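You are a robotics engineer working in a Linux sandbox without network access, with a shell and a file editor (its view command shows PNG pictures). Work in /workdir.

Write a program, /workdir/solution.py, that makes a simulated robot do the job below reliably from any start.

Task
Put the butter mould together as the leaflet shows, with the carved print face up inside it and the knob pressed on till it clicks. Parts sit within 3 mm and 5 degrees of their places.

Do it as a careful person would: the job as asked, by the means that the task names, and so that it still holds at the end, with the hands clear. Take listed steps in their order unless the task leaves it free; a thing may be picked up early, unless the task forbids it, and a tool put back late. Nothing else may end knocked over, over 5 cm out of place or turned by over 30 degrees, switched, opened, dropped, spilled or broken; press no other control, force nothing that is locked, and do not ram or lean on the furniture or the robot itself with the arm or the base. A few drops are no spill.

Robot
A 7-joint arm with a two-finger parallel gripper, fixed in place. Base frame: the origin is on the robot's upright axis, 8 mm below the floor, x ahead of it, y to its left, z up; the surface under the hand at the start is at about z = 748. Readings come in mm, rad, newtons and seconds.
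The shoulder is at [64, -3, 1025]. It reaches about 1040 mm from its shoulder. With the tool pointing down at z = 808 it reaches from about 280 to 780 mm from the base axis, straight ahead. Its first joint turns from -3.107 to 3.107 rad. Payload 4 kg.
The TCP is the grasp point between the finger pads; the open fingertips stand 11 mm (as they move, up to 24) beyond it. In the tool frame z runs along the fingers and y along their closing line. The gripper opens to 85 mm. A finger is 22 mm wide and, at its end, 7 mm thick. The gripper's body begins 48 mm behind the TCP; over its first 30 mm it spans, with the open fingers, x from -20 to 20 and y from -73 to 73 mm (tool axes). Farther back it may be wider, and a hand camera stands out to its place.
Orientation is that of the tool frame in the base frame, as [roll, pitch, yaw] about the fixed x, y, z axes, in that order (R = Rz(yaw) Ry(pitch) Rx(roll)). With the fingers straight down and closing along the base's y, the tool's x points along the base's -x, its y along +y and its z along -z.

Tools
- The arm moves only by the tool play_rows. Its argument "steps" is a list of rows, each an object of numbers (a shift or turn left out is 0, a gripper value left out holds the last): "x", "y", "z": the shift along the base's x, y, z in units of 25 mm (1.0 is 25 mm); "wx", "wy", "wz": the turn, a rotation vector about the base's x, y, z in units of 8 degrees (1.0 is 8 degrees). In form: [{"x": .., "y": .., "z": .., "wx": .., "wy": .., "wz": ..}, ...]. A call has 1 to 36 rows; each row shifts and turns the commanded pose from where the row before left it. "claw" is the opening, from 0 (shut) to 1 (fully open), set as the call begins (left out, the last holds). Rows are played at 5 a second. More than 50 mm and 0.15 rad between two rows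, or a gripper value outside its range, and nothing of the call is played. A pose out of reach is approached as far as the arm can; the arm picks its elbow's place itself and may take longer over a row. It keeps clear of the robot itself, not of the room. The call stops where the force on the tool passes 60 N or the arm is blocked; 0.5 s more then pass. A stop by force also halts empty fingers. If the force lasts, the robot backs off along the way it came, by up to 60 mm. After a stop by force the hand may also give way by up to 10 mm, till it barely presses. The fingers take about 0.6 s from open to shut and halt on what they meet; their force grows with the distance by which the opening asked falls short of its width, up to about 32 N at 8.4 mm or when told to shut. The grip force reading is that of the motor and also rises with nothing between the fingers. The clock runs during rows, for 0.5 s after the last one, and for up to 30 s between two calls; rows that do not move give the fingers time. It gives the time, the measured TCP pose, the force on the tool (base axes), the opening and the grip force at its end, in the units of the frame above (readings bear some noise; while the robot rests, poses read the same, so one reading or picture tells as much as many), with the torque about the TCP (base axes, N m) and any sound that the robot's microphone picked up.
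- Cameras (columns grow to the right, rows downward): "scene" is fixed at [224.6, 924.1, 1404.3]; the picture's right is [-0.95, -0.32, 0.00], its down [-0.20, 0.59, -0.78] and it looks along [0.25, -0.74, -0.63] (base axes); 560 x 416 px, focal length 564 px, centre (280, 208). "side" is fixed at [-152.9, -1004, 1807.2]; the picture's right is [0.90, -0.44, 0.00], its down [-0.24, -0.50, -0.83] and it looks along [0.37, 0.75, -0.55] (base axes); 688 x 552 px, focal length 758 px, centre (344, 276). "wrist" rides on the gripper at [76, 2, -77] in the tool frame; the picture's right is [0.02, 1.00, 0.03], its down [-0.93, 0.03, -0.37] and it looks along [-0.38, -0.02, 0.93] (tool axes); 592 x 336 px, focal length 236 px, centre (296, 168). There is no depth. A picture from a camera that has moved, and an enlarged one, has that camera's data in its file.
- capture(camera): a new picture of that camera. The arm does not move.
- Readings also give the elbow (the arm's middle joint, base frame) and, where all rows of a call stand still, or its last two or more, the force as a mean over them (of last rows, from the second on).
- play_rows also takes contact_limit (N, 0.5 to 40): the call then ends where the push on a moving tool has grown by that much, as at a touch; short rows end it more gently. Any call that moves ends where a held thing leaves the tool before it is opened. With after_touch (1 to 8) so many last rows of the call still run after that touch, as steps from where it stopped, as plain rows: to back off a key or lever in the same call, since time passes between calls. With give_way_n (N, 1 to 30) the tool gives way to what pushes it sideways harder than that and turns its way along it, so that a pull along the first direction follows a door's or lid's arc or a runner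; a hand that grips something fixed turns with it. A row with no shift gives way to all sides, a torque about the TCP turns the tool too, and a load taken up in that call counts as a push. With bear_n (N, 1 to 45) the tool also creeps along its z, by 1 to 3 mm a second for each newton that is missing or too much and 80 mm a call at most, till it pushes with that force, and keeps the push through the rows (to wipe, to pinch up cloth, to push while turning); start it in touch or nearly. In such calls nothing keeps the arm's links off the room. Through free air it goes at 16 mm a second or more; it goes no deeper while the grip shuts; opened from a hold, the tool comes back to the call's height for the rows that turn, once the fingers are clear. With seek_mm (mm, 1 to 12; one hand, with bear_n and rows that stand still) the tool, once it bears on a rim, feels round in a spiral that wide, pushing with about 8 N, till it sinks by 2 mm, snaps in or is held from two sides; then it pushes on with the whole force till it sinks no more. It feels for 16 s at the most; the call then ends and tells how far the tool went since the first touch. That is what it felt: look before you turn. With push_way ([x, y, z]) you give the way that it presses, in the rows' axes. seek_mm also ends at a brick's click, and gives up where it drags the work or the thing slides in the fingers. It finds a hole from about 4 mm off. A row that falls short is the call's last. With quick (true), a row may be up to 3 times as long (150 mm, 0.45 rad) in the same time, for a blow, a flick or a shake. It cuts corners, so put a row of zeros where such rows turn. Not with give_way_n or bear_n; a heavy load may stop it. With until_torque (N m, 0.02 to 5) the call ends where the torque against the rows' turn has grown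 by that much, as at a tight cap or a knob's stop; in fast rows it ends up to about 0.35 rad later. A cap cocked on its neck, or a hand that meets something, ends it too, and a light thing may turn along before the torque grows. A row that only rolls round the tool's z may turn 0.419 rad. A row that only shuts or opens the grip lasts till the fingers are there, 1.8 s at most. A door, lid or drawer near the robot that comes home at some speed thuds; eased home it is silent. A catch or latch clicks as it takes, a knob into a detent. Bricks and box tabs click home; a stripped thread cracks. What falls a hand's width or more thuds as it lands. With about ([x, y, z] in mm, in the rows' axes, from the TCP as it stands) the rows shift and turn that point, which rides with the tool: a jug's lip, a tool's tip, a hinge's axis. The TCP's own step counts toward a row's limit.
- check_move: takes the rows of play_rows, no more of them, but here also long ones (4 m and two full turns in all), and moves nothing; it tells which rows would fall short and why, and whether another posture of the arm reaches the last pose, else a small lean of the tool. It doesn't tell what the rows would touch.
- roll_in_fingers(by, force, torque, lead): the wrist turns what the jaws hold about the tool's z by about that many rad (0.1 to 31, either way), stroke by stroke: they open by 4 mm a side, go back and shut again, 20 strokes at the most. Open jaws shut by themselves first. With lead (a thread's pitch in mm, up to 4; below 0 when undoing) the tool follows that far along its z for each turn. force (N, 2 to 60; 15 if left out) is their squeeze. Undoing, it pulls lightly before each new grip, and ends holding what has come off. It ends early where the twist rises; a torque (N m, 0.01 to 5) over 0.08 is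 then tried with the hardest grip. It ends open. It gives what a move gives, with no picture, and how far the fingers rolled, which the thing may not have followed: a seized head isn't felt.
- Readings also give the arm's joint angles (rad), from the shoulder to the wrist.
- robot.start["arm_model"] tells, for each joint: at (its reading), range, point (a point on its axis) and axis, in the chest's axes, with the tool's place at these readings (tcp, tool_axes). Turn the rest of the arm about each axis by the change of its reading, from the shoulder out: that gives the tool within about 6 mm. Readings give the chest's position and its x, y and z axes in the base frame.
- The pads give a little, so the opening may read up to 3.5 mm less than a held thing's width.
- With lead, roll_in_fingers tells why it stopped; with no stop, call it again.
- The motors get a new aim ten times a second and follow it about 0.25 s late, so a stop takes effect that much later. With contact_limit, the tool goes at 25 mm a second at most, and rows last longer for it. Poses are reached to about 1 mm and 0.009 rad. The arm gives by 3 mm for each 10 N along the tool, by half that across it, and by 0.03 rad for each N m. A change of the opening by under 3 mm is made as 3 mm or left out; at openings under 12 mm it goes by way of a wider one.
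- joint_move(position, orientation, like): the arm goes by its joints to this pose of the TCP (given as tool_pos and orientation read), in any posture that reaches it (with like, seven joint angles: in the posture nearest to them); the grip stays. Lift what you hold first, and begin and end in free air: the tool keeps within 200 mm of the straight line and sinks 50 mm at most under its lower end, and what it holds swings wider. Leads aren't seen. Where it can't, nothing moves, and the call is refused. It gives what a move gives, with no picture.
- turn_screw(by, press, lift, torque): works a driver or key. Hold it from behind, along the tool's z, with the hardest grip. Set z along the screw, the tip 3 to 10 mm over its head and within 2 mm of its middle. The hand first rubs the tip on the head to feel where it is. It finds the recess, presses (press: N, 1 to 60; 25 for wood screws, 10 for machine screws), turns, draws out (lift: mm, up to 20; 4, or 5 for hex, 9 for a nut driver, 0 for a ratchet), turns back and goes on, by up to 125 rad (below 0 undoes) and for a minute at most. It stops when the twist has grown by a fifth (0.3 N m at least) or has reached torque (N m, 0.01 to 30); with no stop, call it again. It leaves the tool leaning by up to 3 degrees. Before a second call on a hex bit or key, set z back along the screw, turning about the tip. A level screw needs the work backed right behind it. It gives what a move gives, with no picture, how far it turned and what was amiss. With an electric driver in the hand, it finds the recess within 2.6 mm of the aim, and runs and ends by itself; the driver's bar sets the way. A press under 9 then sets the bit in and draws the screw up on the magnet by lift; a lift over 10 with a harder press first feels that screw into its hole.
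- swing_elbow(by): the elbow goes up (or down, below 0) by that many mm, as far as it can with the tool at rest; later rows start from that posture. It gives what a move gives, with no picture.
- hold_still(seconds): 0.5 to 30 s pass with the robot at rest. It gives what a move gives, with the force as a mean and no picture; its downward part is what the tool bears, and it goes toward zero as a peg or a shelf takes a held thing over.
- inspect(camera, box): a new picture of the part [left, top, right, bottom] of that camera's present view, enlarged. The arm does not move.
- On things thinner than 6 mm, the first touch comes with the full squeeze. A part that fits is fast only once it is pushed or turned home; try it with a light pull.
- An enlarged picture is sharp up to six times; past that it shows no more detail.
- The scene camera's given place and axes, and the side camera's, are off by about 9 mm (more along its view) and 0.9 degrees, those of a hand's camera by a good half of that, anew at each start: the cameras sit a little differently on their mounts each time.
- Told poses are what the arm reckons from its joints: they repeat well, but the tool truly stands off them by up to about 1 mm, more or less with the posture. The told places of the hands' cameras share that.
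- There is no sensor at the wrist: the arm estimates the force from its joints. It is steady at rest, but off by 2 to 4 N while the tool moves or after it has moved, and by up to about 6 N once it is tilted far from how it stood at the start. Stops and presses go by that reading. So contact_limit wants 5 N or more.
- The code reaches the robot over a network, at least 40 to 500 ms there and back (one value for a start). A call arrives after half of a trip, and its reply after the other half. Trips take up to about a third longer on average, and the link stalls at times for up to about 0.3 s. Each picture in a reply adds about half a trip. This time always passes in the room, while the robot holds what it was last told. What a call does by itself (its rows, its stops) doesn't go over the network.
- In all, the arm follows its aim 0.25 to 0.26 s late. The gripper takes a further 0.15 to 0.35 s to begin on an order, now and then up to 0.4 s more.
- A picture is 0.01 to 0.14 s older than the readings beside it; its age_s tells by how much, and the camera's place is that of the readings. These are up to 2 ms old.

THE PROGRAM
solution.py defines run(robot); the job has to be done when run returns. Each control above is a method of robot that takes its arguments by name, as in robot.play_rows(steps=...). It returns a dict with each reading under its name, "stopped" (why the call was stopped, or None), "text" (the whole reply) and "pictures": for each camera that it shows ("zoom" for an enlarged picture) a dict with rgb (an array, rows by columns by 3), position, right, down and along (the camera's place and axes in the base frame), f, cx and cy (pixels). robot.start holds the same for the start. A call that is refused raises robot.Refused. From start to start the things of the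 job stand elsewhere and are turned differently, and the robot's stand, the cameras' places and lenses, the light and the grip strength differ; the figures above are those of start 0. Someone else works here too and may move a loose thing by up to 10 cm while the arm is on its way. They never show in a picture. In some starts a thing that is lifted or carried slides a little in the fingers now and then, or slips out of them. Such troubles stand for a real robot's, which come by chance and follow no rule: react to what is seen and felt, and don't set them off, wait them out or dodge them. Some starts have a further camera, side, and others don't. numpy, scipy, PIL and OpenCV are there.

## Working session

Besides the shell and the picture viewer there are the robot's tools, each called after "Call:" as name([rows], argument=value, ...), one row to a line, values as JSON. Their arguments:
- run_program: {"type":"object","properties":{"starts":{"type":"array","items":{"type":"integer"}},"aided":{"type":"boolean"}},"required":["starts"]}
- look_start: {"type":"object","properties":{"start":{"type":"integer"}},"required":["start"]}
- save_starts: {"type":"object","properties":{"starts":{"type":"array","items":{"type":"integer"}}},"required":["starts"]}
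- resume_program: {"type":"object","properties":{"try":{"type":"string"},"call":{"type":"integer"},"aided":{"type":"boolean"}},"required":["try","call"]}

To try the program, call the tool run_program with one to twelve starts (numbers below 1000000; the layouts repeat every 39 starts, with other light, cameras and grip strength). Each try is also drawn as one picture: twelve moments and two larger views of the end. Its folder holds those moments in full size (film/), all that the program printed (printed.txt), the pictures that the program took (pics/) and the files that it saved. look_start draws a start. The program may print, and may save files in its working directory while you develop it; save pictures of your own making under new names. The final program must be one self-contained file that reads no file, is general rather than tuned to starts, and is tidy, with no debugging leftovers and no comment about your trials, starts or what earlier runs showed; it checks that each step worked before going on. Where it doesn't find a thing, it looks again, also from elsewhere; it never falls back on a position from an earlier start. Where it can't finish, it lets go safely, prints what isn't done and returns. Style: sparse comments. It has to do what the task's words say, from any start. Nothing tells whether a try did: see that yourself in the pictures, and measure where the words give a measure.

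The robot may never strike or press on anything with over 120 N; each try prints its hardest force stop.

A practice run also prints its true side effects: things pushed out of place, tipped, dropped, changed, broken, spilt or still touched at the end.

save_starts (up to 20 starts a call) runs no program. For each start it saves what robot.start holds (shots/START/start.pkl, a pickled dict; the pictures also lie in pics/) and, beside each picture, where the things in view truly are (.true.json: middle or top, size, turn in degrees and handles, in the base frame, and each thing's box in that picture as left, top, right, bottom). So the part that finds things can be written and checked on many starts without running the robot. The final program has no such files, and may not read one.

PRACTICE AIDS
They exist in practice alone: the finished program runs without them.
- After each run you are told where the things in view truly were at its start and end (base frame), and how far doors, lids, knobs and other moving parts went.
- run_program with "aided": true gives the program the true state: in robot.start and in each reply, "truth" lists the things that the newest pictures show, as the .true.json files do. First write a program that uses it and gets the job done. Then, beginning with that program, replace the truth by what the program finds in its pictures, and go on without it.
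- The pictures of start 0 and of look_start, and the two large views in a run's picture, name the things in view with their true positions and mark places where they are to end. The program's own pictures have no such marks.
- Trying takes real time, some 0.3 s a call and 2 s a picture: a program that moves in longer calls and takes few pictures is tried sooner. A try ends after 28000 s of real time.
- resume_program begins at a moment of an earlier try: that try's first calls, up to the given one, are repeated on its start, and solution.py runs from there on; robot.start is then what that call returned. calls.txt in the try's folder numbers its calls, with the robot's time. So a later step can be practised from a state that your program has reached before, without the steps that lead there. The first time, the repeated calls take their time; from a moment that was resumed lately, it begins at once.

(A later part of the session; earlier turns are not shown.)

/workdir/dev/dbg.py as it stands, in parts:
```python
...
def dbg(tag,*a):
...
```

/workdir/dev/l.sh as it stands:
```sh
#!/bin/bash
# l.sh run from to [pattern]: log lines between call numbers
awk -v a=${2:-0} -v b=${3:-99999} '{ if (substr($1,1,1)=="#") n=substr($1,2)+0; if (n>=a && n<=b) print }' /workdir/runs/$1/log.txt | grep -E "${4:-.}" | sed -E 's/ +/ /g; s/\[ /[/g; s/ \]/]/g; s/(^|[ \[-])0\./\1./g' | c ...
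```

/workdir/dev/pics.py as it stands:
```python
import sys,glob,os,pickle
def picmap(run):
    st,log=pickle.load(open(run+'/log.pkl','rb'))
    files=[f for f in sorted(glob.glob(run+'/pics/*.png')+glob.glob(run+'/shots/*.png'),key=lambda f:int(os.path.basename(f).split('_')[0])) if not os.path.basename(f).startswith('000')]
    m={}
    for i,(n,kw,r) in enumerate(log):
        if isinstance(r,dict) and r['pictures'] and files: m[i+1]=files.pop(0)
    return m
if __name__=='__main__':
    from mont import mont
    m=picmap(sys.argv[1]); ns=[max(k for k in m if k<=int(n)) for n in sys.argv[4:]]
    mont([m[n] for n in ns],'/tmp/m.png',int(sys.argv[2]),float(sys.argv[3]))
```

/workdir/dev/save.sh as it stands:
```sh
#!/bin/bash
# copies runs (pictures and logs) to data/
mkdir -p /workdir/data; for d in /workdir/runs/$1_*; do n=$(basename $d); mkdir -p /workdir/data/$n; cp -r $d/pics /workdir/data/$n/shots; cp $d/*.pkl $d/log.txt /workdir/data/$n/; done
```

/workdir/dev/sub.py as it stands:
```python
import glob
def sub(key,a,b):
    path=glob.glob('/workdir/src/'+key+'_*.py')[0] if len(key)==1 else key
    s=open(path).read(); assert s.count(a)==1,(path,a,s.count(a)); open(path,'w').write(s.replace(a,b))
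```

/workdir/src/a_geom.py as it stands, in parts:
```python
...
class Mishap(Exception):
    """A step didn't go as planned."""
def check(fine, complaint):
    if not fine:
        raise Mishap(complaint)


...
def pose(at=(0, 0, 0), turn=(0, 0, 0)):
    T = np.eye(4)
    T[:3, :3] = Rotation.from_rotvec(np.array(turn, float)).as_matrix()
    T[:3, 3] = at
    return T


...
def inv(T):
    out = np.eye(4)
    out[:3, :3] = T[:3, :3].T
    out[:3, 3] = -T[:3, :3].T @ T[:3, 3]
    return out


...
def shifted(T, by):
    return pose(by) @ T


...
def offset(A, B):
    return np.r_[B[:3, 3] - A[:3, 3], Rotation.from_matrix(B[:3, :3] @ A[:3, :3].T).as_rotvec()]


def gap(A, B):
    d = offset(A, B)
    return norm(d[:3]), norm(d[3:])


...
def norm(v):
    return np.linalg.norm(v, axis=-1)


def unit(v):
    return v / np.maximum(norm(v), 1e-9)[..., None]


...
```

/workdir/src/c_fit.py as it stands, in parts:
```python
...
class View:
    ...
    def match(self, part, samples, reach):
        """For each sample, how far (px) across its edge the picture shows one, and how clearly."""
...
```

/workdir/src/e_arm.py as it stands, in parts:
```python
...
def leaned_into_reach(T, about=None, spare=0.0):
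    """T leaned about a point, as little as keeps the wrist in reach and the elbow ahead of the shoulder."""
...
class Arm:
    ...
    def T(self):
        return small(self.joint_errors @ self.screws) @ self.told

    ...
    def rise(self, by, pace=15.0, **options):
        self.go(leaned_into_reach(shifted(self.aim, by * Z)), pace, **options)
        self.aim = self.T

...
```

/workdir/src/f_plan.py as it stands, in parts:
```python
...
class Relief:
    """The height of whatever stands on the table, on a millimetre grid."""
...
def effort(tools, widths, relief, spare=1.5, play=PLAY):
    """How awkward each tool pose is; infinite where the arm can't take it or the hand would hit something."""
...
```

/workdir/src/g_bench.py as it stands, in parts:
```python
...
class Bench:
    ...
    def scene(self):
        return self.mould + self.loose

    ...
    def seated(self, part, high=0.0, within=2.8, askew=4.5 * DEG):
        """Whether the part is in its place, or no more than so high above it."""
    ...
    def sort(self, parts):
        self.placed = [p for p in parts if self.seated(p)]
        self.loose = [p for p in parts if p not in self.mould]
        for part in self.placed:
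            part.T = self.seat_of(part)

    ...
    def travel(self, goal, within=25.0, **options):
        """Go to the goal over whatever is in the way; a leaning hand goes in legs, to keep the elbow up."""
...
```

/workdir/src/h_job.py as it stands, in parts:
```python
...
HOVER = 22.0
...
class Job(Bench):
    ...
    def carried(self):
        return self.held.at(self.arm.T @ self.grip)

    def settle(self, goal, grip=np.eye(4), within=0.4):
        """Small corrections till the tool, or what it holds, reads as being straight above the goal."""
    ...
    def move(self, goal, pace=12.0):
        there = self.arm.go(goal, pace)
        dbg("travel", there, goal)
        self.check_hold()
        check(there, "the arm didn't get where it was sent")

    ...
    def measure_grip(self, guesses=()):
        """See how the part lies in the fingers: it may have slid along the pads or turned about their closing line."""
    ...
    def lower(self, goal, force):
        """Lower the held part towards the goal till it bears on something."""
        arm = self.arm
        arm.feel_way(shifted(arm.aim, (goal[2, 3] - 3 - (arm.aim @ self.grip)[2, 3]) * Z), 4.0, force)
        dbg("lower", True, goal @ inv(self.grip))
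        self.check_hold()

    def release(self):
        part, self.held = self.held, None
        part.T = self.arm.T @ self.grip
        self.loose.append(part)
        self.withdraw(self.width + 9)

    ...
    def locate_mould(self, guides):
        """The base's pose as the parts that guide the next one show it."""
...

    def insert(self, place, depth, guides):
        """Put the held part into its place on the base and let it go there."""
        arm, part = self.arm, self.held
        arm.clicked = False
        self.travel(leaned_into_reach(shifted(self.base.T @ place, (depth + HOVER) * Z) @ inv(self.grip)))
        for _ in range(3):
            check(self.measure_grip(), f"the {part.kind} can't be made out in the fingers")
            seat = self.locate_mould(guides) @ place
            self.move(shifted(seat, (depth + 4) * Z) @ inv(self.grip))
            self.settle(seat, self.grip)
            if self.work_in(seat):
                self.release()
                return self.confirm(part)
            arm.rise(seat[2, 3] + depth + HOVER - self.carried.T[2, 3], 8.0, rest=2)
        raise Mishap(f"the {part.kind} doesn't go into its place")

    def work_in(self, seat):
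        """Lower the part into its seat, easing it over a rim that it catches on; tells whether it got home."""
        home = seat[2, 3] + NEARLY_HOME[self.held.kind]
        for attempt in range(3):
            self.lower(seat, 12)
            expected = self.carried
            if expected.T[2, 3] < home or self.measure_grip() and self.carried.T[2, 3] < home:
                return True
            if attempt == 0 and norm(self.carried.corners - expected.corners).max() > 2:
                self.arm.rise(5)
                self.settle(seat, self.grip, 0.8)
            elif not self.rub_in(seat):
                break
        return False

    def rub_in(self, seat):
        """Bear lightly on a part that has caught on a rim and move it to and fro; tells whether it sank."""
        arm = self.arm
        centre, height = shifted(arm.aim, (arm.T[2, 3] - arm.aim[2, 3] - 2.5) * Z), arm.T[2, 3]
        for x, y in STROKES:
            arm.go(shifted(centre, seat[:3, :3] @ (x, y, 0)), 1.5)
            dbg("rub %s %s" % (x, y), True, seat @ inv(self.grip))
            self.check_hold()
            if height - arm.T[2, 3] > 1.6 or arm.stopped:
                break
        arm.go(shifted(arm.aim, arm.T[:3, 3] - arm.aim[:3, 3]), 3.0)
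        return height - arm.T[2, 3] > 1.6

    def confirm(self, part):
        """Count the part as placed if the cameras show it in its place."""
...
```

```bash
cd /workdir && dev/save.sh 026; W=170 dev/l.sh 026_start2019 245 400 | grep -vE 'way round|reviewed (block|end|side|print)|settled|MISHAP' | head -70; python3 dev/pics.py runs/026_start2019 2 1 297 301 355 370
```

```text
#245 464s down [.3 .4 .5] [-.005 .002 -.002] F [-1.8, .5, -.6] op 56.0 
#246 465s shut [.6 .3 .8] [-.005 .002 -.002] F [-2.0, .2, -.9] op 41.2 
#249 467s inhand [.43 -.059 -.769 -.004 .011 -.007] .89 [408.]
#249 467s goal 11 12 .06 [. -. 1.] [509.685 105. 876.387]
#252 472s inhand [-.106 -.192 -.148 -. -.008 .008] .87 [420.]
#253 472s tracked [.067 .334 .509 -. . -.004] .86 6.96
#253 472s mould [.031 .316 .653 -. . -.004] .85 [.962 -.397 -.307 .001 -. -.] .79
#256 478s lower [.6 .1 1.1] [-.004 .001 -.001] F [-1.9, -3.0, 9.4] op 40.8 
#261 484s placed knob [.525 -.636 1.148 .001 .006 .] .89
#265 490s touch [.7 .1 1.8] [-.004 .002 .003] STOP F [-.1, -1.7, -.3] op .0 
#266 494s press [1.1 1. -1.7] [-.003 -.002 .002] F [-6.0, -2.8, 24.7] op .0 [('heard', 'snap')] 
#277 516s tracked [-.633 -.018 .1 . .001 -.001] .96 87.94
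#277 516s reviewed yoke [-.017 .274 .063 .011 -.006 -.002] .91 105.49
#277 516s reviewed yoke [.252 .592 -.085 .008 -.009 .004] .9 106.85
#277 516s rival .7 .78
#277 516s reviewed plunger [-.679 1.655 3.536 .032 .03 .014] .78 67.4
#277 516s reviewed knob [.81 .047 .189 .002 -.008 .] .92 79.79
#277 516s known 8 placed; missing []
#277 516s nudge plunger [140. . .] []
Looking again: the fingers can't get at the plunger.
#290 543s tracked [.06 .054 .286 . . -.001] .96 87.71
#290 543s reviewed yoke [.022 .247 .074 .01 -.006 -.001] .91 105.92
#290 543s reviewed yoke [.212 .551 -.112 .007 -.009 .003] .89 103.29
#290 543s reviewed knob [.847 -.005 .2 .001 -.008 .] .91 79.61
#290 543s reviewed plunger [-.275 -.307 -.413 -.003 .007 .] .73 69.1
#290 543s known 8 placed; missing []
Looking again: the fingers can't get at the plunger.
#303 568s tracked [-.012 -.097 .205 . .001 .] .95 87.92
#303 568s reviewed yoke [-.004 .218 .073 .009 -.006 -.002] .91 105.62
#303 568s reviewed yoke [.175 .607 -.073 .008 -.009 .004] .91 103.4
#303 568s reviewed knob [.813 -.032 .212 . -.007 .] .91 78.62
#303 568s reviewed plunger [-.315 .122 .359 -.001 .007 -.] .78 64.67
#303 568s known 8 placed; missing []
Looking again: the fingers can't get at the plunger.
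#316 592s tracked [-.062 .015 .114 . .001 .] .96 88.47
#316 592s reviewed yoke [. .258 .06 .01 -.005 -.002] .9 105.35
#316 592s reviewed yoke [.174 .612 -.113 .008 -.009 .004] .9 106.87
#316 592s reviewed knob [.871 .069 .196 .002 -.006 .] .91 79.6
#316 592s reviewed plunger [-.05 -.11 .019 .003 .001 .002] .79 64.6
#316 592s known 8 placed; missing []
#316 592s nudge plunger [140. . .] []
Looking again: the fingers can't get at the plunger.
#329 619s tracked [.148 .156 .135 . .001 -.] .96 88.18
#329 619s reviewed yoke [-.02 .262 .068 .011 -.006 -.002] .9 105.89
#329 619s reviewed yoke [.173 .545 -.147 .007 -.009 .003] .9 102.79
#329 619s reviewed knob [.802 .012 .174 .002 -.007 .] .91 79.7
#329 619s reviewed plunger [.103 .189 -.106 -. . -.005] .75 67.26
#329 619s known 8 placed; missing []
Looking again: the fingers can't get at the plunger.
#342 643s tracked [-.162 -.109 .195 . . -.] .96 87.92
#342 643s reviewed yoke [.005 .27 .02 .011 -.005 -.002] .9 105.21
#342 643s reviewed yoke [.201 .65 -.158 .009 -.009 .004] .9 103.08
#342 643s reviewed knob [.83 -.032 .201 . -.007 .] .91 78.54
#342 643s reviewed plunger [-.03 -.097 -.013 .002 . -.001] .75 68.65
#342 643s known 8 placed; missing []
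Looking again: the fingers can't get at the plunger.
#355 668s tracked [.068 .046 .219 . .001 -.] .96 88.79
#355 668s reviewed yoke [-.006 .24 .059 .01 -.005 -.002] .9 105.62
#355 668s reviewed yoke [.154 .754 -.154 .01 -.01 .003] .89 102.99
#355 668s reviewed knob [.812 -.043 .184 . -.007 .] .92 79.8
#355 668s reviewed plunger [-.197 .065 .246 .002 .004 .001] .78 67.42
#355 668s known 8 placed; missing []
#358 688s look knob [.548 -.304 -.036 .003 .008 .] .9 lean 7.44 .81
#360 694s down [.2 -.4 .6] [-. -.003 -.003] F [.5, -.6, .4] op 56.0 
#361 696s shut [.1 -.3 .9] [-. -.003 -.003] F [.2, -.9, .4] op 40.8 
#364 697s inhand [.067 .549 .066 -.001 . .004] .86 [396.]
Looking again: there was no room to take the plunger.
#367 709s low side view .15 .6
#367 709s rival .3 .48
#367 709s inhand [-22.023 .886 -22.361 -.003 -.914 -.004] .48 [276.]
```

View /tmp/m.png

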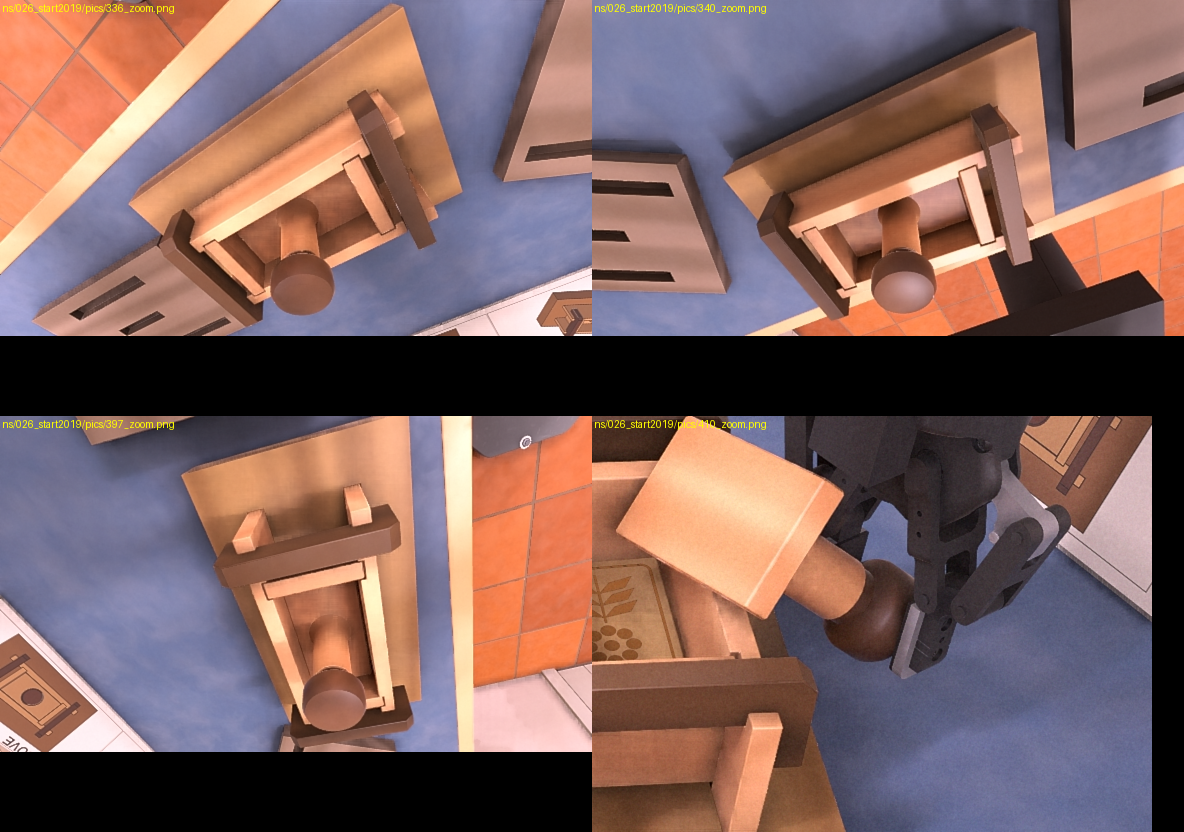

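```bash
cd /workdir && cat > dev/stats.py <<'EOF'
import re,glob,sys,collections,numpy as np
np.set_printoptions(precision=2,suppress=True,linewidth=200)
S=collections.defaultdict(list)
for f in sorted(sum((glob.glob(f'/workdir/data/{p}_*/log.txt') for p in sys.argv[1:]),[])):
    L=open(f).read().splitlines(); snap=False
    for l in L:
        snap|="'snap'" in l
        m=re.match(r'#(\d+) \d+s (placed|reviewed|look) ([a-z ]+) \[(.*?)\] ([\d.]+)',l)
        if m and (m[2]!='reviewed' or snap): 
            v=np.array(m[4].split(),float); S[m[2],m[3]].append((float(m[5]),np.linalg.norm(v[:3]),np.linalg.norm(v[3:])*57.3,f.split('/')[-2]+'#'+m[1]))
        if snap and ' known ' in l: break
for k,v in sorted(S.items()):
    a=np.array([x[:3] for x in v])
    print(k,len(a),'score',np.sort(a[:,0])[:4],np.median(a[:,0]),'| mm',-np.sort(-a[:,1])[:3],'| deg',-np.sort(-a[:,2])[:3],min(v)[3],max(v,key=lambda x:x[1])[3])
EOF
python3 dev/stats.py 021 022 024 025 026; grep -h "Looking again" data/02[12456]*/log.txt | sort | uniq -c | sort -rn
```

```text
('look', 'end board') 114 score [0.5  0.52 0.69 0.7 ] 0.82 | mm [2.65 2.37 2.04] | deg [1.72 1.32 1.32] 026_start2020#292 022_start1025#126
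('look', 'knob') 54 score [0.34 0.36 0.36 0.38] 0.815 | mm [5.13 3.45 3.13] | deg [2.64 1.4  0.29] 024_start2008#352 025_start2015#430
('look', 'plunger') 44 score [0.77 0.78 0.79 0.79] 0.845 | mm [2.45 1.56 1.4 ] | deg [0.38 0.31 0.3 ] 024_start2011#341 022_start1025#198
('look', 'print') 63 score [0.72 0.75 0.75 0.76] 0.86 | mm [1.82 1.73 1.73] | deg [1.52 0.92 0.61] 024_start2012#58 026_start2017#58
('look', 'side board') 140 score [0.11 0.79 0.79 0.8 ] 0.89 | mm [72.84  2.29  2.18] | deg [179.92 179.86 179.69] 024_start2009#282 024_start2009#282
('look', 'yoke') 94 score [0.69 0.72 0.73 0.73] 0.8 | mm [4.51 2.02 1.89] | deg [2.75 2.75 0.92] 025_start2014#417 022_start1025#174
('placed', 'end board') 78 score [0.79 0.8  0.82 0.82] 0.91 | mm [2.08 1.65 1.63] | deg [2.15 1.97 1.73] 025_start2009#345 025_start2012#187
('placed', 'knob') 37 score [0.72 0.75 0.76 0.76] 0.81 | mm [2.28 2.28 1.87] | deg [0.97 0.9  0.77] 024_start2012#520 022_start1025#258
('placed', 'plunger') 38 score [0.74 0.75 0.76 0.78] 0.82 | mm [2.07 1.77 1.65] | deg [1.17 1.14 0.88] 025_start2015#353 021_start2#226
('placed', 'print') 41 score [0.86 0.88 0.89 0.91] 0.94 | mm [4.22 3.49 1.86] | deg [5.57 3.58 1.07] 024_start2009#602 024_start2010#80
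('placed', 'side board') 77 score [0.81 0.81 0.82 0.82] 0.88 | mm [2.21 1.73 1.35] | deg [0.82 0.81 0.71] 025_start2012#141 022_start1025#98
('placed', 'yoke') 76 score [0.73 0.73 0.74 0.74] 0.8 | mm [1.51 1.35 1.35] | deg [1.13 1.11 1.06] 021_start12#212 024_start2014#615
('reviewed', 'block') 1 score [0.86] 0.86 | mm [0.64] | deg [0.1] 021_start9#280 021_start9#280
('reviewed', 'end board') 74 score [0.75 0.79 0.81 0.82] 0.905 | mm [2.51 1.5  1.47] | deg [1.82 1.49 1.46] 022_start1028#333 022_start1028#333
('reviewed', 'knob') 37 score [0.74 0.75 0.75 0.77] 0.8 | mm [1.27 1.23 1.2 ] | deg [0.93 0.83 0.69] 021_start9#280 025_start2010#399
('reviewed', 'plunger') 37 score [0.63 0.64 0.65 0.65] 0.71 | mm [3.96 3.47 2.29] | deg [2.64 2.26 2.1 ] 025_start2012#360 026_start2019#277
('reviewed', 'print') 37 score [0. 0. 0. 0.] 0.0 | mm [0.78 0.74 0.51] | deg [0.59 0.58 0.4 ] 021_start1#237 024_start2012#536
('reviewed', 'side board') 74 score [0.8  0.8  0.82 0.82] 0.88 | mm [1.06 0.84 0.82] | deg [0.98 0.77 0.69] 021_start9#280 022_start1028#333
('reviewed', 'yoke') 74 score [0.8  0.81 0.83 0.83] 0.865 | mm [1.07 1.01 0.93] | deg [1.58 1.5  1.49] 026_start2018#452 024_start2014#742
     38 Looking again: the side board slipped out of the fingers.
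     20 Looking again: the end board slipped out of the fingers.
     15 Looking again: the print slipped out of the fingers.
     12 Looking again: there was no room to take the side board.
      9 Looking again: there was no room to take the print.
      9 Looking again: there is no way to get at the end board.
      9 Looking again: the yoke slipped out of the fingers.
      7 Looking again: the knob slipped out of the fingers.
      7 Looking again: the knob isn't where it was.
      6 Looking again: the fingers can't get at the plunger.
      6 Looking again: the arm didn't get where it was sent.
      5 Looking again: the plunger slipped out of the fingers.
      4 Looking again: the print didn't lie well in the fingers.
      3 Looking again: there was no room to take the yoke.
      3 Looking again: the side board didn't lie well in the fingers.
      3 Looking again: the fingers missed the knob.
      2 Looking again: the side board doesn't go into its place.
      2 Looking again: the fingers missed the print.
      2 Looking again: the end board isn't where it was.
      2 Looking again: the arm didn't reach a free spot.
      2 Looking again: it isn't clear that the print is in its place.
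      1 Looking again: there was no room to take the plunger.
      1 Looking again: the yoke didn't lie well in the fingers.
      1 Looking again: the side board isn't where it was.
      1 Looking again: the print doesn't go into its place.
      1 Looking again: the mould isn't as it was.
      1 Looking again: the fingers didn't get round the print.
      1 Looking again: the end board doesn't go into its place.
      1 Looking again: the end board didn't lie well in the fingers.
```

```bash
cd /workdir && python3 - <<'EOF'
import sys,re; sys.path.insert(0,'dev')
from sub import sub
sub('g','high=0.0, within=2.8, askew','high=0.0, within=4.0, askew')
sub('g','''        off[2] -= np.clip(off[2], 0, max(high, 3.5 * (part.kind == "knob")))
        return norm(off) < within and gap(seat, part.T)[1] < askew
''','''        high = max(high, {"plunger": 4.5, "knob": 6.0}.get(part.kind, 2.8))
        return norm(off[:2]) < within and -within < off[2] < high and gap(seat, part.T)[1] < askew

    def fast(self, part):
        """Whether a placed part needs no further check, because the next one sits rightly on it or it has clicked."""
        if part.kind == "knob":
            return part in self.placed and self.arm.clicked
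        return part in self.placed and any(p.kind == {"print": "plunger", "plunger": "knob"}.get(part.kind) for p in self.placed)
''')
sub('g','''        sure, earlier, doubted = 0.8 if self.loose else 0.66, self.scene[1:], []
''','''        sure, doubted = 0.8 if self.loose else 0.66, []
        earlier = [p for p in self.placed + self.loose if p.kind != "leaflet" and not self.fast(p)]
''')
sub('g','''            if part.kind != "leaflet" and norm((part.corners''','''            if norm((part.corners''')
sub('g','pose(part.middle), slack, span, enough=0.8)','pose(part.middle), slack, span, enough=0.7 if self.seated(part) else 0.8)')
sub('h','        arm.clicked = False\n','        arm.clicked &= part.kind != "knob"\n')
sub('h','for p in self.placed if p.kind == latest]','for p in self.placed if p.kind == latest and not self.fast(p)]')
EOF
W=170 dev/l.sh 026_start2018 165 275 | grep -vE 'way round|reviewed (block|side|print)|MISHAP|rub (0|-?2 -?2.6|-?3.5)' | head -70
```

```text
#169 328s settled [.143 -.541 53.279 -.004 .006 -.004] 4
#171 332s lower [3.5 1. 6.9] [.001 -.019 -.] F [3.8, .8, 10.6] op 12.0 
#173 332s low side view .52 .6
#173 332s inhand [1.274 .132 -.799 .002 -.001 -.002] .6 [864.]
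#174 335s rub 2 0 [4.3 1. 8.3] [.003 -.013 .001] F [3.6, .8, -2.2] op 12.0 
#175 337s rub -2 0 [2.2 .4 8.7] [.003 -.013 -.005] F [7.4, 2.1, -.1] op 12.0 
#187 352s rival .56 .71
#187 352s inhand [-.813 -.177 -9.52 -.003 -.172 .001] .71 [864.]
#188 352s tracked [-2.555 -.516 -.25 . -. -.016] .93 12.66
#188 352s mould [-2.5 -.497 -.264 . -.001 -.016] .93 [.151 .064 -.538 . -.001 .001] .9
#194 360s settled [.565 .013 63.52 .003 .005 -.004] 4
#196 364s lower [1. -.6 28.9] [. -.001 -.003] STOP F [-1.1, -.1, 1.0] op 12.0 
#198 364s rival .69 .75
#198 364s inhand [-.757 -.077 1.872 -.002 .022 .001] .75 [864.]
#200 367s settled [.269 -.245 31.831 .004 -.004 -.005] 1
#202 370s lower [1.5 -.2 26.4] [.002 -.009 -.005] STOP F [-1.2, .6, 1.8] op 12.0 
#204 370s inhand [-.558 .053 -.038 -.001 -.007 .001] .79 [864.]
#205 372s rub 2 0 [2.2 .2 25.6] [. -.002 -.006] F [-3.7, .3, 6.0] op 12.0 
#206 373s rub -2 0 [-.1 -.1 25.9] [.001 -.006 -.006] F [-.2, -.4, 4.0] op 12.0 
#215 385s lower [2.8 1.5 21.4] [-.004 -.001 -.006] STOP F [-.6, -.4, 1.8] op 12.0 
#217 385s low side view .46 .6
#217 385s inhand [-.648 .191 -.262 -. -.007 .002] .8 [864.]
#218 388s rub 2 0 [2.9 1.7 20.8] [-.005 .007 -.005] F [-2.0, -.3, 4.4] op 12.0 
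#219 389s rub -2 0 [2.8 1.7 20.8] [-.003 .009 -.006] F [3.6, 1.1, 2.6] op 12.0 
#231 404s inhand [1.537 -.159 -1.249 -.001 -.002 .001] .58 [864.]
#232 404s tracked [-2.819 -.252 -.117 -. -. -.017] .93 13.52
#232 404s mould [-2.76 -.322 -.094 -. -.001 -.017] .92 [-.01 .448 -.467 -. -. .001] .88
#233 407s settled [.01 -.07 63.886 .002 -.001 -.005] 0
#235 411s lower [1.4 .2 27.3] [.006 -.01 -.005] STOP F [-2.4, 1.8, -.4] op 12.0 
#237 411s inhand [-1.441 -.04 1.006 -. .001 -.001] .67 [864.]
#238 413s rub 2 0 [2.8 .6 25.6] [-.002 -.006 -.005] F [-2.3, 1.7, 5.4] op 12.0 
#239 415s rub -2 0 [-.3 -. 25.9] [-.001 -.008 -.004] F [.3, .5, 6.6] op 12.0 
Looking again: the end board doesn't go into its place.
#251 439s posture [.099, .307, -.182, 1.452, .054, 1.389, -.281]
#258 450s rival .69 .78
#258 450s inhand [2.679 .114 -3.054 .004 .051 -.003] .78 [864.]
#264 457s settled [.285 -.598 7.707 -.003 -.001 -.004] 4
#266 460s lower [1.1 -.2 4.5] [.018 -.005 .003] STOP F [.4, 2.7, -1.9] op 12.0 
```

```bash
cd /workdir && W=170 dev/l.sh 026_start2018 135 168 | grep -vE 'way round'; python3 dev/pics.py runs/026_start2018 2 1 157 172 173 197 198 203
```

```text
#139 284s placed side board [-.07 -.473 -.099 . -.001 -.001] .87
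#142 292s look end board [-.226 1.246 -.51 -. -. -.005] .78 lean .07 .28
#144 298s down [. .5 -.7] [-.007 .004 .005] F [-2.7, .9, .3] op 25.6 
#144 298s settled [.01 .474 -.71 -.007 .004 .005] 0
#145 300s shut [. .5 -.6] [-.007 .004 .005] F [-2.5, 1.1, .5] op 12.0 
#148 302s inhand [.301 -.1 .569 .006 -.003 -.003] .77 [864.]
#148 302s goal 1 8 .0 [-. . 1.] [537.53 75.332 781.929]
#151 308s inhand [1.302 .026 -.671 .001 .025 .] .76 [864.]
#152 308s tracked [.088 .074 -.235 . -. .002] .89 11.97
#152 308s mould [.099 .076 -.275 . -. .002] .85 [-.141 -.008 -.31 . . -.001] .88
#158 315s settled [-.677 -.82 63.668 .003 -.003 .004] 4
#161 320s lower [.4 -.5 34.2] [.001 .005 .002] STOP F [-1.0, .9, -.8] op 12.0 
#163 320s low side view .47 .6
#163 320s rival .43 .89
#163 320s inhand [-14.008 -.023 -9.429 .002 -.605 -.006] .89 [864.]
```

View /tmp/m.png

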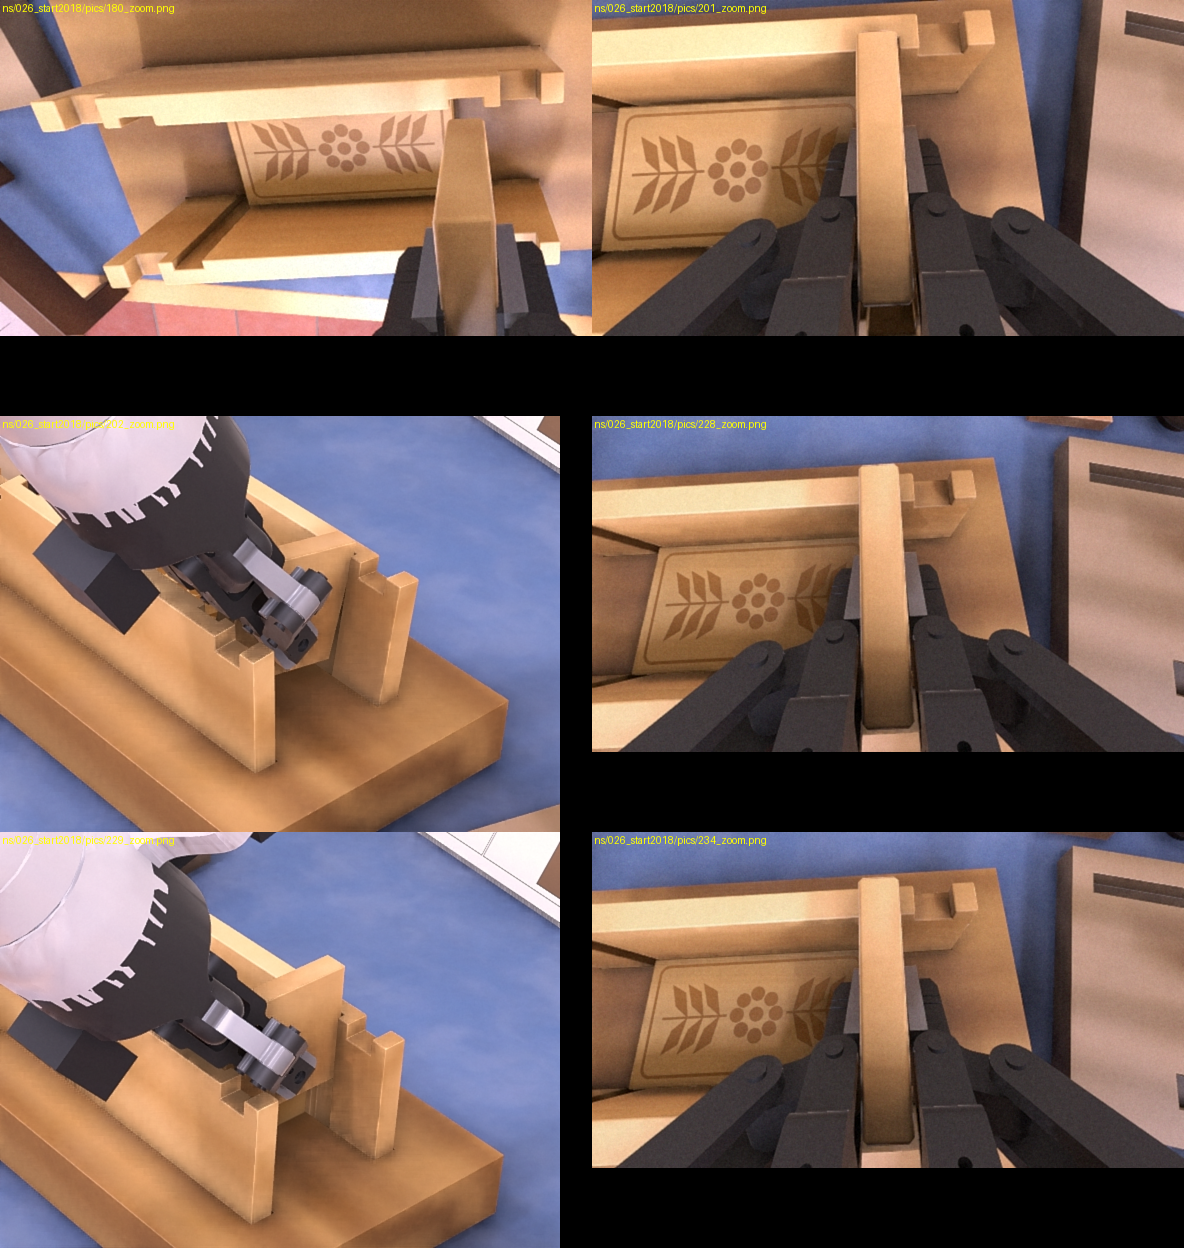

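```bash
cd /workdir && cat > dev/catch.py <<'EOF'
import re,glob,sys,collections,numpy as np
S=collections.defaultdict(list)
for f in sorted(sum((glob.glob(f'/workdir/data/{p}_*/log.txt') for p in sys.argv[1:]),[])):
    L=[l for l in open(f).read().splitlines() if not re.search('low side|rival|way round',l)]; first=False
    for i,l in enumerate(L):
        m=re.match(r'#(\d+) \d+s look ([a-z ]+) \[',l)
        if m: kind=m[2]; first=True
        if re.match(r'#\d+ \d+s mould',l) and first and i+3<len(L) and ' lower ' in L[i+2]:
            first=False
            ok=' placed ' in L[i+3]
            S[kind].append(ok)
            if not ok: print(f.split('/')[-2],kind,*[re.sub(r' +',' ',x)[:60] for x in L[i+1:i+4]],sep=' | ')
print({k:(sum(v),len(v)) for k,v in S.items()})
EOF
python3 dev/catch.py 021 022 024 025 026 | sed -E 's/\[ /[/g; s/ \]/]/g; s/(^|[ \[-])0\./\1./g; s/ [0-9]+s//g; s/start//' | cut -c1-190
```

```text
021_8 | print | #40 settled [-.245 .249 12.145 .001 .001 .] 0 | #42 lower [.4 .7 7.] [-.001 .001 .] STOP F [-.5 | #44 inhand [.062 -.237 -.577 .001 . .003] .94 [
021_8 | side board | #66 settled [-.239 .015 14.275 . . -.002] 1 | #68 lower [-.2 -1.4 4.3] [-.001 -.003 -.002] STOP F | #70 inhand [.909 .199 .004 -.003 .041 .] .89 [
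021_9 | print | #68 settled [.164 -.635 12.142 .005 . .002] 4 | #70 lower [.6 -.4 6.9] [.005 . .002] STOP F [-1.6 | #72 inhand [.551 -.06 -.127 -.001 -.001 .001] .
022_1025 | side board | #67 settled [.3 -.033 13.525 .001 . .004] 2 | #69 lower [-.1 -.1 2.8] [.001 . .004] STOP F [1.7, | #71 inhand [.35 -.07 2.276 -.001 .003 .001] .83 
022_1033 | yoke | #179 settled [-.163 -.315 36.819 .002 .003 -.003]  | #181 lower [1.1 -.7 2.9] [.002 .003 -.003] STOP F | #183 inhand [-.04 -.264 1.303 . .01 .002] .76 [14
024_2004 | side board | #204 settled [.019 -.147 14.616 .006 . .001] 0 | #206 lower [-.1 2.4 4.1] [.001 . -.001] STOP F [1. | #208 inhand [-1.838 .133 1.021 . -.041 .] .84 [68
024_2004 | side board | #288 settled [.278 .072 14.196 .001 -.002 -.003]  | #290 lower [.1 -1.4 5.] [.011 -.002 -.003] STOP  | #292 inhand [-1.624 .16 .231 -. -.045 .002] .85 [
024_2004 | end board | #381 settled [.214 .161 63.743 -.002 . -.] 4 | #383 lower [1.4 -.1 36.7] [-.002 . -.001] STOP F [| #385 inhand [-12.712 -.151 -7.867 -.002 -.599 -.008
024_2008 | side board | #94 settled [.15 .159 13.79 .005 . -.001] 3 | #97 lower [-. -1.5 3.5] [.004 -.004 -.003] STOP F  | #99 inhand [1.561 -.068 -.481 -. .042 -.003] .89
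024_2009 | side board | #351 settled [-.459 .093 13.62 .005 -.002 .003] 4 | #353 lower [-.3 -.6 5.] [.003 -.005 -.] STOP F  | #355 inhand [-.426 .217 -1.549 .001 .014 .003] .6
024_2009 | print | #501 settled [-.142 -.255 12.252 -.001 -.005 .002] | #503 lower [.7 -.1 7.] [-.006 -.006 .002] STOP F | #505 inhand [-.031 -.205 -.326 -.001 .001 .003] 0
024_2009 | side board | #618 settled [-.052 -.042 14.263 -.003 -.002 -.00 | #620 lower [-.4 .5 3.7] [-.011 -.002 -.] F [-2.8 | #622 inhand [.705 .104 2.949 .002 .014 .003] .87
024_2010 | side board | #337 settled [.166 -.13 14.811 -.001 .001 .003] 3 | #339 lower [-.1 1.9 4.1] [.003 -.003 .001] F [-3.9 | #341 inhand [-1.436 .177 .417 .003 -.055 -.] .91
024_2011 | side board | #94 settled [-.137 .646 13.957 -.004 .001 -.003] 4 | #97 lower [.3 .3 4.6] [.003 -. -.003] STOP F [.6 | #99 inhand [1.456 -.046 -1.245 .001 .05 -.] .86 
024_2012 | side board | #212 settled [-.194 -.266 13.513 -.001 -.003 .004] | #214 lower [-.3 -.4 4.7] [-.005 -.005 -.] STOP F  | #216 inhand [-1.071 .314 -1.086 -. .016 -.002] .73
024_2014 | end board | #236 settled [.028 -.392 64.045 -.003 -.002 .002] | #241 lower [.7 .4 44.5] [.001 . .002] STOP F [.9 | #243 inhand [-21.217 -.345 -.795 -.001 -.476 .001]
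024_2014 | end board | #438 settled [-.142 -.3 64.114 .002 .001 -.] 4 | #440 lower [.7 .4 59.] [.001 .005 -.] STOP F  | #442 inhand [-.994 .008 -1.088 -. -.029 .002] .8
025_2012 | yoke | #234 settled [.437 -.48 36.95 .002 .002 -.001] 4 | #236 lower [.8 -.3 8.] [.001 -.005 -.001] STOP  | #238 inhand [.061 .073 -.24 -.001 .005 .004] .7
026_2018 | end board | #158 settled [-.677 -.82 63.668 .003 -.003 .004] 4 | #161 lower [.4 -.5 34.2] [.001 .005 .002] STOP F  | #163 inhand [-14.008 -.023 -9.429 .002 -.605 -.006]
026_2021 | side board | #176 settled [-.015 .826 13.664 -.002 -.002 -.003] | #178 lower [.2 -1. 4.1] [.001 -.003 -.003] STOP F | #180 inhand [1.122 .24 -.76 -.005 .044 .001] .93
{'print': (37, 40), 'side board': (69, 80), 'end board': (76, 80), 'yoke': (74, 76), 'plunger': (38, 38), 'knob': (37, 37)}
```

```bash
cd /workdir && for x in "021_start8 68" "024_start2004 206" "024_start2004 290" "024_start2008 97" "024_start2011 97" "026_start2021 178" "024_start2004 383" "024_start2014 241"; do set -- $x; echo "== $1"; awk -v a=$2 '{ if (substr($1,1,1)=="#") n=substr($1,2)+0; if (n>=a) {print; if ($3=="placed"||$1=="Looking") exit} }' data/$1/log.txt | grep -vE 'low side|rival|way round' | sed -E 's/ +/ /g; s/\[ /[/g; s/ \]/]/g; s/(^|[ \[-])0\./\1./g; s/^#[0-9]+ [0-9]+s //; s/ F .*//' | awk '{ if ($1=="rub") {r=$2" "$3; next} if (r) printf "rub..%s | ", r; r=""; if ($1=="inhand") printf "%s | ", $0; else printf "%s %s %s %s | ", $1,$2,$3,$4 } END {print ""}'; done
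```

```text
== 021_start8
lower [-.2 -1.4 4.3] | inhand [.909 .199 .004 -.003 .041 .] .89 [864.] | settled [.063 -.28 8.989 | lower [.2 -2.1 4.2] | inhand [1.178 -.193 -.319 -.003 .031 -.] .87 [864.] | rub..-3.5 0 | lower [.3 -1. -.1] | placed side board [-.323 | 
== 024_start2004
lower [-.1 2.4 4.1] | inhand [-1.838 .133 1.021 . -.041 .] .84 [684.] | settled [.13 -.513 9.784 | lower [-.1 2.3 3.8] | inhand [-1.608 .113 -.048 .003 -.033 -.] .81 [684.] | rub..2 2.6 | lower [1.5 1.4 .3] | placed side board [.793 | 
== 024_start2004
lower [.1 -1.4 5.] | inhand [-1.624 .16 .231 -. -.045 .002] .85 [696.] | settled [.057 -.146 10.911 | lower [.4 -2.3 5.6] | inhand [-1.646 .184 .703 -. -.035 .002] .84 [696.] | rub..-2 2.6 | lower [-.7 -3.6 .1] | placed side board [.07 | 
== 024_start2008
lower [-. -1.5 3.5] | inhand [1.561 -.068 -.481 -. .042 -.003] .89 [864.] | settled [.588 -.192 9.257 | lower [. .4 -.5] | placed side board [.808 | 
== 024_start2011
lower [.3 .3 4.6] | inhand [1.456 -.046 -1.245 .001 .05 -.] .86 [864.] | settled [-.415 .032 10.371 | lower [-. .1 .7] | placed side board [-.398 | 
== 026_start2021
lower [.2 -1. 4.1] | inhand [1.122 .24 -.76 -.005 .044 .001] .93 [864.] | settled [.293 -.055 8.941 | lower [.5 -1.4 4.8] | inhand [1.395 -.334 -.149 -.003 .032 -.001] .92 [864.] | rub..-2 0 | inhand [-.437 .338 .017 .002 -.006 -.] .92 [864.] | tracked [-.245 .598 -.086 | mould [-.234 .6 -.109 | settled [.149 -.312 13.376 | lower [.4 -1.9 4.2] | inhand [1.081 -.137 -.586 -.002 .04 .003] .91 [864.] | settled [.333 -.083 8.891 | lower [.5 -.4 4.7] | inhand [1.259 .155 -.62 -.001 .036 -.002] .92 [864.] | rub..-3.5 0 | lower [.9 -1.8 -.1] | placed side board [.032 | 
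== 024_start2004
lower [1.4 -.1 36.7] | inhand [-12.712 -.151 -7.867 -.002 -.599 -.008] .84 [864.] | settled [-.093 .547 53.148 | lower [.3 -.1 37.3] | inhand [-6.786 .028 -13.818 .004 -.589 -.002] .75 [864.] | rub..-2 -2.6 | inhand [-.199 .152 -.139 . -.016 -.003] .81 [864.] | mould [-.259 .127 -.122 | travel FAIL [3.7 2.7 | Looking again: the arm | 
== 024_start2014
lower [.7 .4 44.5] | inhand [-21.217 -.345 -.795 -.001 -.476 .001] .81 [516.] | settled [-.54 -.254 59.151 | lower [8.1 1.4 25.7] | inhand [-21.192 .309 -21.067 .001 -.628 -.004] .85 [804.] | rub..-2 -2.6 | inhand [-.217 -.135 -.024 .001 -.002 -.002] .83 [804.] | mould [-.312 -.225 -.443 | settled [.546 .328 63.594 | lower [.3 -.4 1.3] | placed end board [-.008 | 
```

```bash
cd /workdir && python3 - <<'EOF'
import sys,re; sys.path.insert(0,'dev')
from sub import sub
s=open('src/h_job.py').read()
a=s.index('    def insert(self'); b=s.index('    def rub_in')
s=s[:a]+'''    def insert(self, place, depth, guides):
        """Put the held part into its place on the base and let it go there."""
        arm, part = self.arm, self.held
        arm.clicked &= part.kind != "knob"
        self.travel(leaned_into_reach(shifted(self.base.T @ place, (depth + HOVER) * Z) @ inv(self.grip)))
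        for aside in (0, 1, -1):
            check(self.measure_grip(), f"the {part.kind} can't be made out in the fingers")
            seat = self.locate_mould(guides) @ place @ pose(aside * Y)
            if self.work_in(seat, depth):
                self.release()
                return self.confirm(part)
            arm.rise(seat[2, 3] + depth + HOVER - self.carried.T[2, 3], 8.0, rest=2)
        raise Mishap(f"the {part.kind} doesn't go into its place")

    def line_up(self, seat, depth):
        cost = effort((seat @ inv(self.grip))[None], np.array([self.width]), Relief(self.table, self.scene), -2, 6)
        check(np.isfinite(cost[0]), f"the {self.held.kind} has shifted too far in the fingers")
        self.move(shifted(seat, (depth + 4) * Z) @ inv(self.grip))
        self.settle(seat, self.grip)

    def work_in(self, seat, depth):
        """Lower the part into its seat; tells whether it got home.

        A part that tips in the fingers has caught at its raised end and is tried a little further along.
        """
        def height():
            return self.carried.T[2, 3] - seat[2, 3]

        nearly_home, easing = FITS[self.held.kind]
        stage, tips = depth - 3 if depth > 20 else 0, 0
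        self.line_up(seat, depth)
        for _ in range(7):
            self.lower(shifted(seat, stage * Z), 12)
            expected = self.carried
            if height() < nearly_home or self.measure_grip() and height() < nearly_home:
                return True
            dip = np.cross(offset(expected.T, self.carried.T)[3:], Z) * self.held.shape.radius
            dbg("height", height(), stage, dip)
            if norm(dip) > 2.5 and tips < 2:
                seat, tips = shifted(seat, easing * unit(dip)), tips + 1
                self.arm.rise(depth + 3 + norm(dip) - height(), 8.0)
                self.line_up(seat, depth)
            elif norm(dip) > 2.5 and stage:
                break
            elif height() < stage - 0.5:
                stage = 0
            elif not self.rub_in(seat):
                break
        return False

'''+s[b:]
s=re.sub(r'NEARLY_HOME = .*\n','''
# How far above its seat a part may be let go, and how far it is eased towards its lower end when it tips on a rim.
FITS = {"print": (2.5, 0), "side board": (3.2, 1.2), "end board": (6, 1.2), "yoke": (3, -1.2), "plunger": (6, 1.2), "knob": (4, -1.2)}
''',s)
open('src/h_job.py','w').write(s)
EOF
sed -n 1,14p src/h_job.py
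```

```text
# ---------------------------------------------------------------- the job

HOVER = 22.0

# How far above its seat a part may be let go, and how far it is eased towards its lower end when it tips on a rim.
FITS = {"print": (2.5, 0), "side board": (3.2, 1.2), "end board": (6, 1.2), "yoke": (3, -1.2), "plunger": (6, 1.2), "knob": (4, -1.2)}
STAGES, PATIENCE = 70, 9
STROKES = [(2, 0), (-2, 0), (0, 1.6), (0, -1.6), (3.5, 0), (-3.5, 0), (-2, 2.6), (2, 2.6), (2, -2.6), (-2, -2.6)]


class Job(Bench):
    def __init__(self, robot):
```

```bash
cd /workdir && sed -i 's/depth - 3 if depth > 20 else 0, 0/depth - 3 if depth > 40 else 0, 0/' src/h_job.py; W=150 dev/l.sh 026_start2017 160 420 'nudge|touch|DROP|level|tilted|look|goal|reviewed side' | head -60; python3 dev/pics.py runs/026_start2017 3 0.7 190 212 228 244 259 275
```

```text
#160 334s goal 0 2 .06 [. -. 1.] [509.682 115.984 758.803]
#161 338s DROP side board [508. -105. 814.] 7 29
#179 377s look side board [-.023 -.246 -.208 .004 -.004 .003] .89 lean .16 .36
#185 387s goal 0 2 .06 [. -. 1.] [510.049 115.488 758.803]
#196 403s nudge side board [. 30. .] [[474.159 234.939 774.818]]
#199 412s touch [-.2 -.1 -2.8] [.002 . .001] F [.3, -.1, .0] op .0 
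#200 414s nudged [-.3 .2 .2] [.002 . .003] F [-1.0, -.7, .5] op .0 
#213 439s reviewed side board [-.14 -.539 -.585 . .006 -.001] .78 125.31
#213 439s reviewed side board [.057 -2.619 .535 -.001 -.038 .005] .47 124.43
#213 439s level side board [476. 376. 764.] .58 [-. -1. -.001]
#213 439s tilted side board [474. 373. 774.] .81 [-.029 -.873 .487]
#213 439s nudge side board [-. -20. .] [[474.632 486.159 762.678]]
#216 464s touch [.4 .3 -3.6] [.003 -. .002] F [.8, .0, 1.4] op .0 
#217 465s nudged [.5 -.6 .2] [.003 -. .003] F [.1, .7, .1] op .0 
#229 489s reviewed side board [-.218 -18. .103 -.005 -.027 .] .83 123.03
#229 489s nudge side board [. 20. .] [[473.937 244.24 774.802]]
#232 502s touch [.5 -.1 -3.2] [.003 .005 -.004] F [.3, .3, 1.0] op .0 
#233 504s nudged [.2 .4 .8] [.003 .005 -.004] F [.1, -.8, -.3] op .0 
#245 528s reviewed side board [.157 -.349 -.465 .001 .002 -.001] .8 125.65
#245 528s reviewed side board [.773 17.439 .204 .006 -.016 -.006] .88 121.43
#245 528s level end board [429. 380. 784.] .47 [-. -.001 1.]
#245 528s tilted end board [437. 380. 775.] .76 [.003 .332 .943]
#245 528s nudge side board [-. -20. .] [[474.421 485.746 761.113]]
#248 546s touch [.3 .1 -2.3] [.002 .005 .001] F [.0, -.2, .0] op .0 
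#249 547s nudged [. .1 1.3] [.002 .005 -.] F [.0, .6, .1] op .0 
#260 570s reviewed side board [-.312 -17.414 .443 -.005 -.05 .001] .85 119.3
#260 570s nudge side board [. 20. .] [[473.607 242.891 774.802]]
#263 583s touch [-. .2 -2.4] [.002 . .001] F [.1, .0, .8] op .0 
#264 584s nudged [-.7 .1 .6] [.002 . .001] F [.2, -2.1, 1.1] op .0 
#278 610s reviewed side board [-.129 -.35 -.475 .001 .007 -.001] .8 125.49
#278 610s reviewed side board [.701 14.155 1.316 .009 -.051 -.007] .87 125.25
#281 621s look side board [1.013 .687 -.107 .003 .005 -.002] .95 lean 22.19 19.12
#287 630s goal 117 1 17.26 [. -1. .] [655. 320. 738.803]
#301 651s look side board [-.08 -.068 .325 -. .001 .004] .9 lean 37.78 13.15
#307 660s goal 109 1 10.75 [-1. . .] [637.5 350.311 829.803]
#308 663s DROP side board [619. 321. 767.] 1 22
#325 692s level side board [620. 319. 740.] .83 [.002 -1. -.]
#325 692s reviewed side board [-.721 .075 -.103 . .013 -.] .78 109.1
#335 718s look side board [1.232 .14 -.466 -.001 -. -.002] .9 lean 45.46 12.95
#341 726s goal 107 1 10.13 [-1. . .] [637.5 350.311 829.803]
#361 760s look side board [.611 -.764 .245 .006 -.002 -.007] .85 lean 52.36 4.3
#367 769s goal 0 1 1.22 [-. . 1.] [437.849 120.273 758.803]
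#392 806s look end board [-.151 -.9 -.232 -. . .015] .83 lean .24 .26
#398 816s goal 0 8 .0 [-. . 1.] [470.014 57.828 768.724]
#412 838s look end board [.2 .269 -.097 .001 -.001 .005] .52 lean 21.14 .61
```

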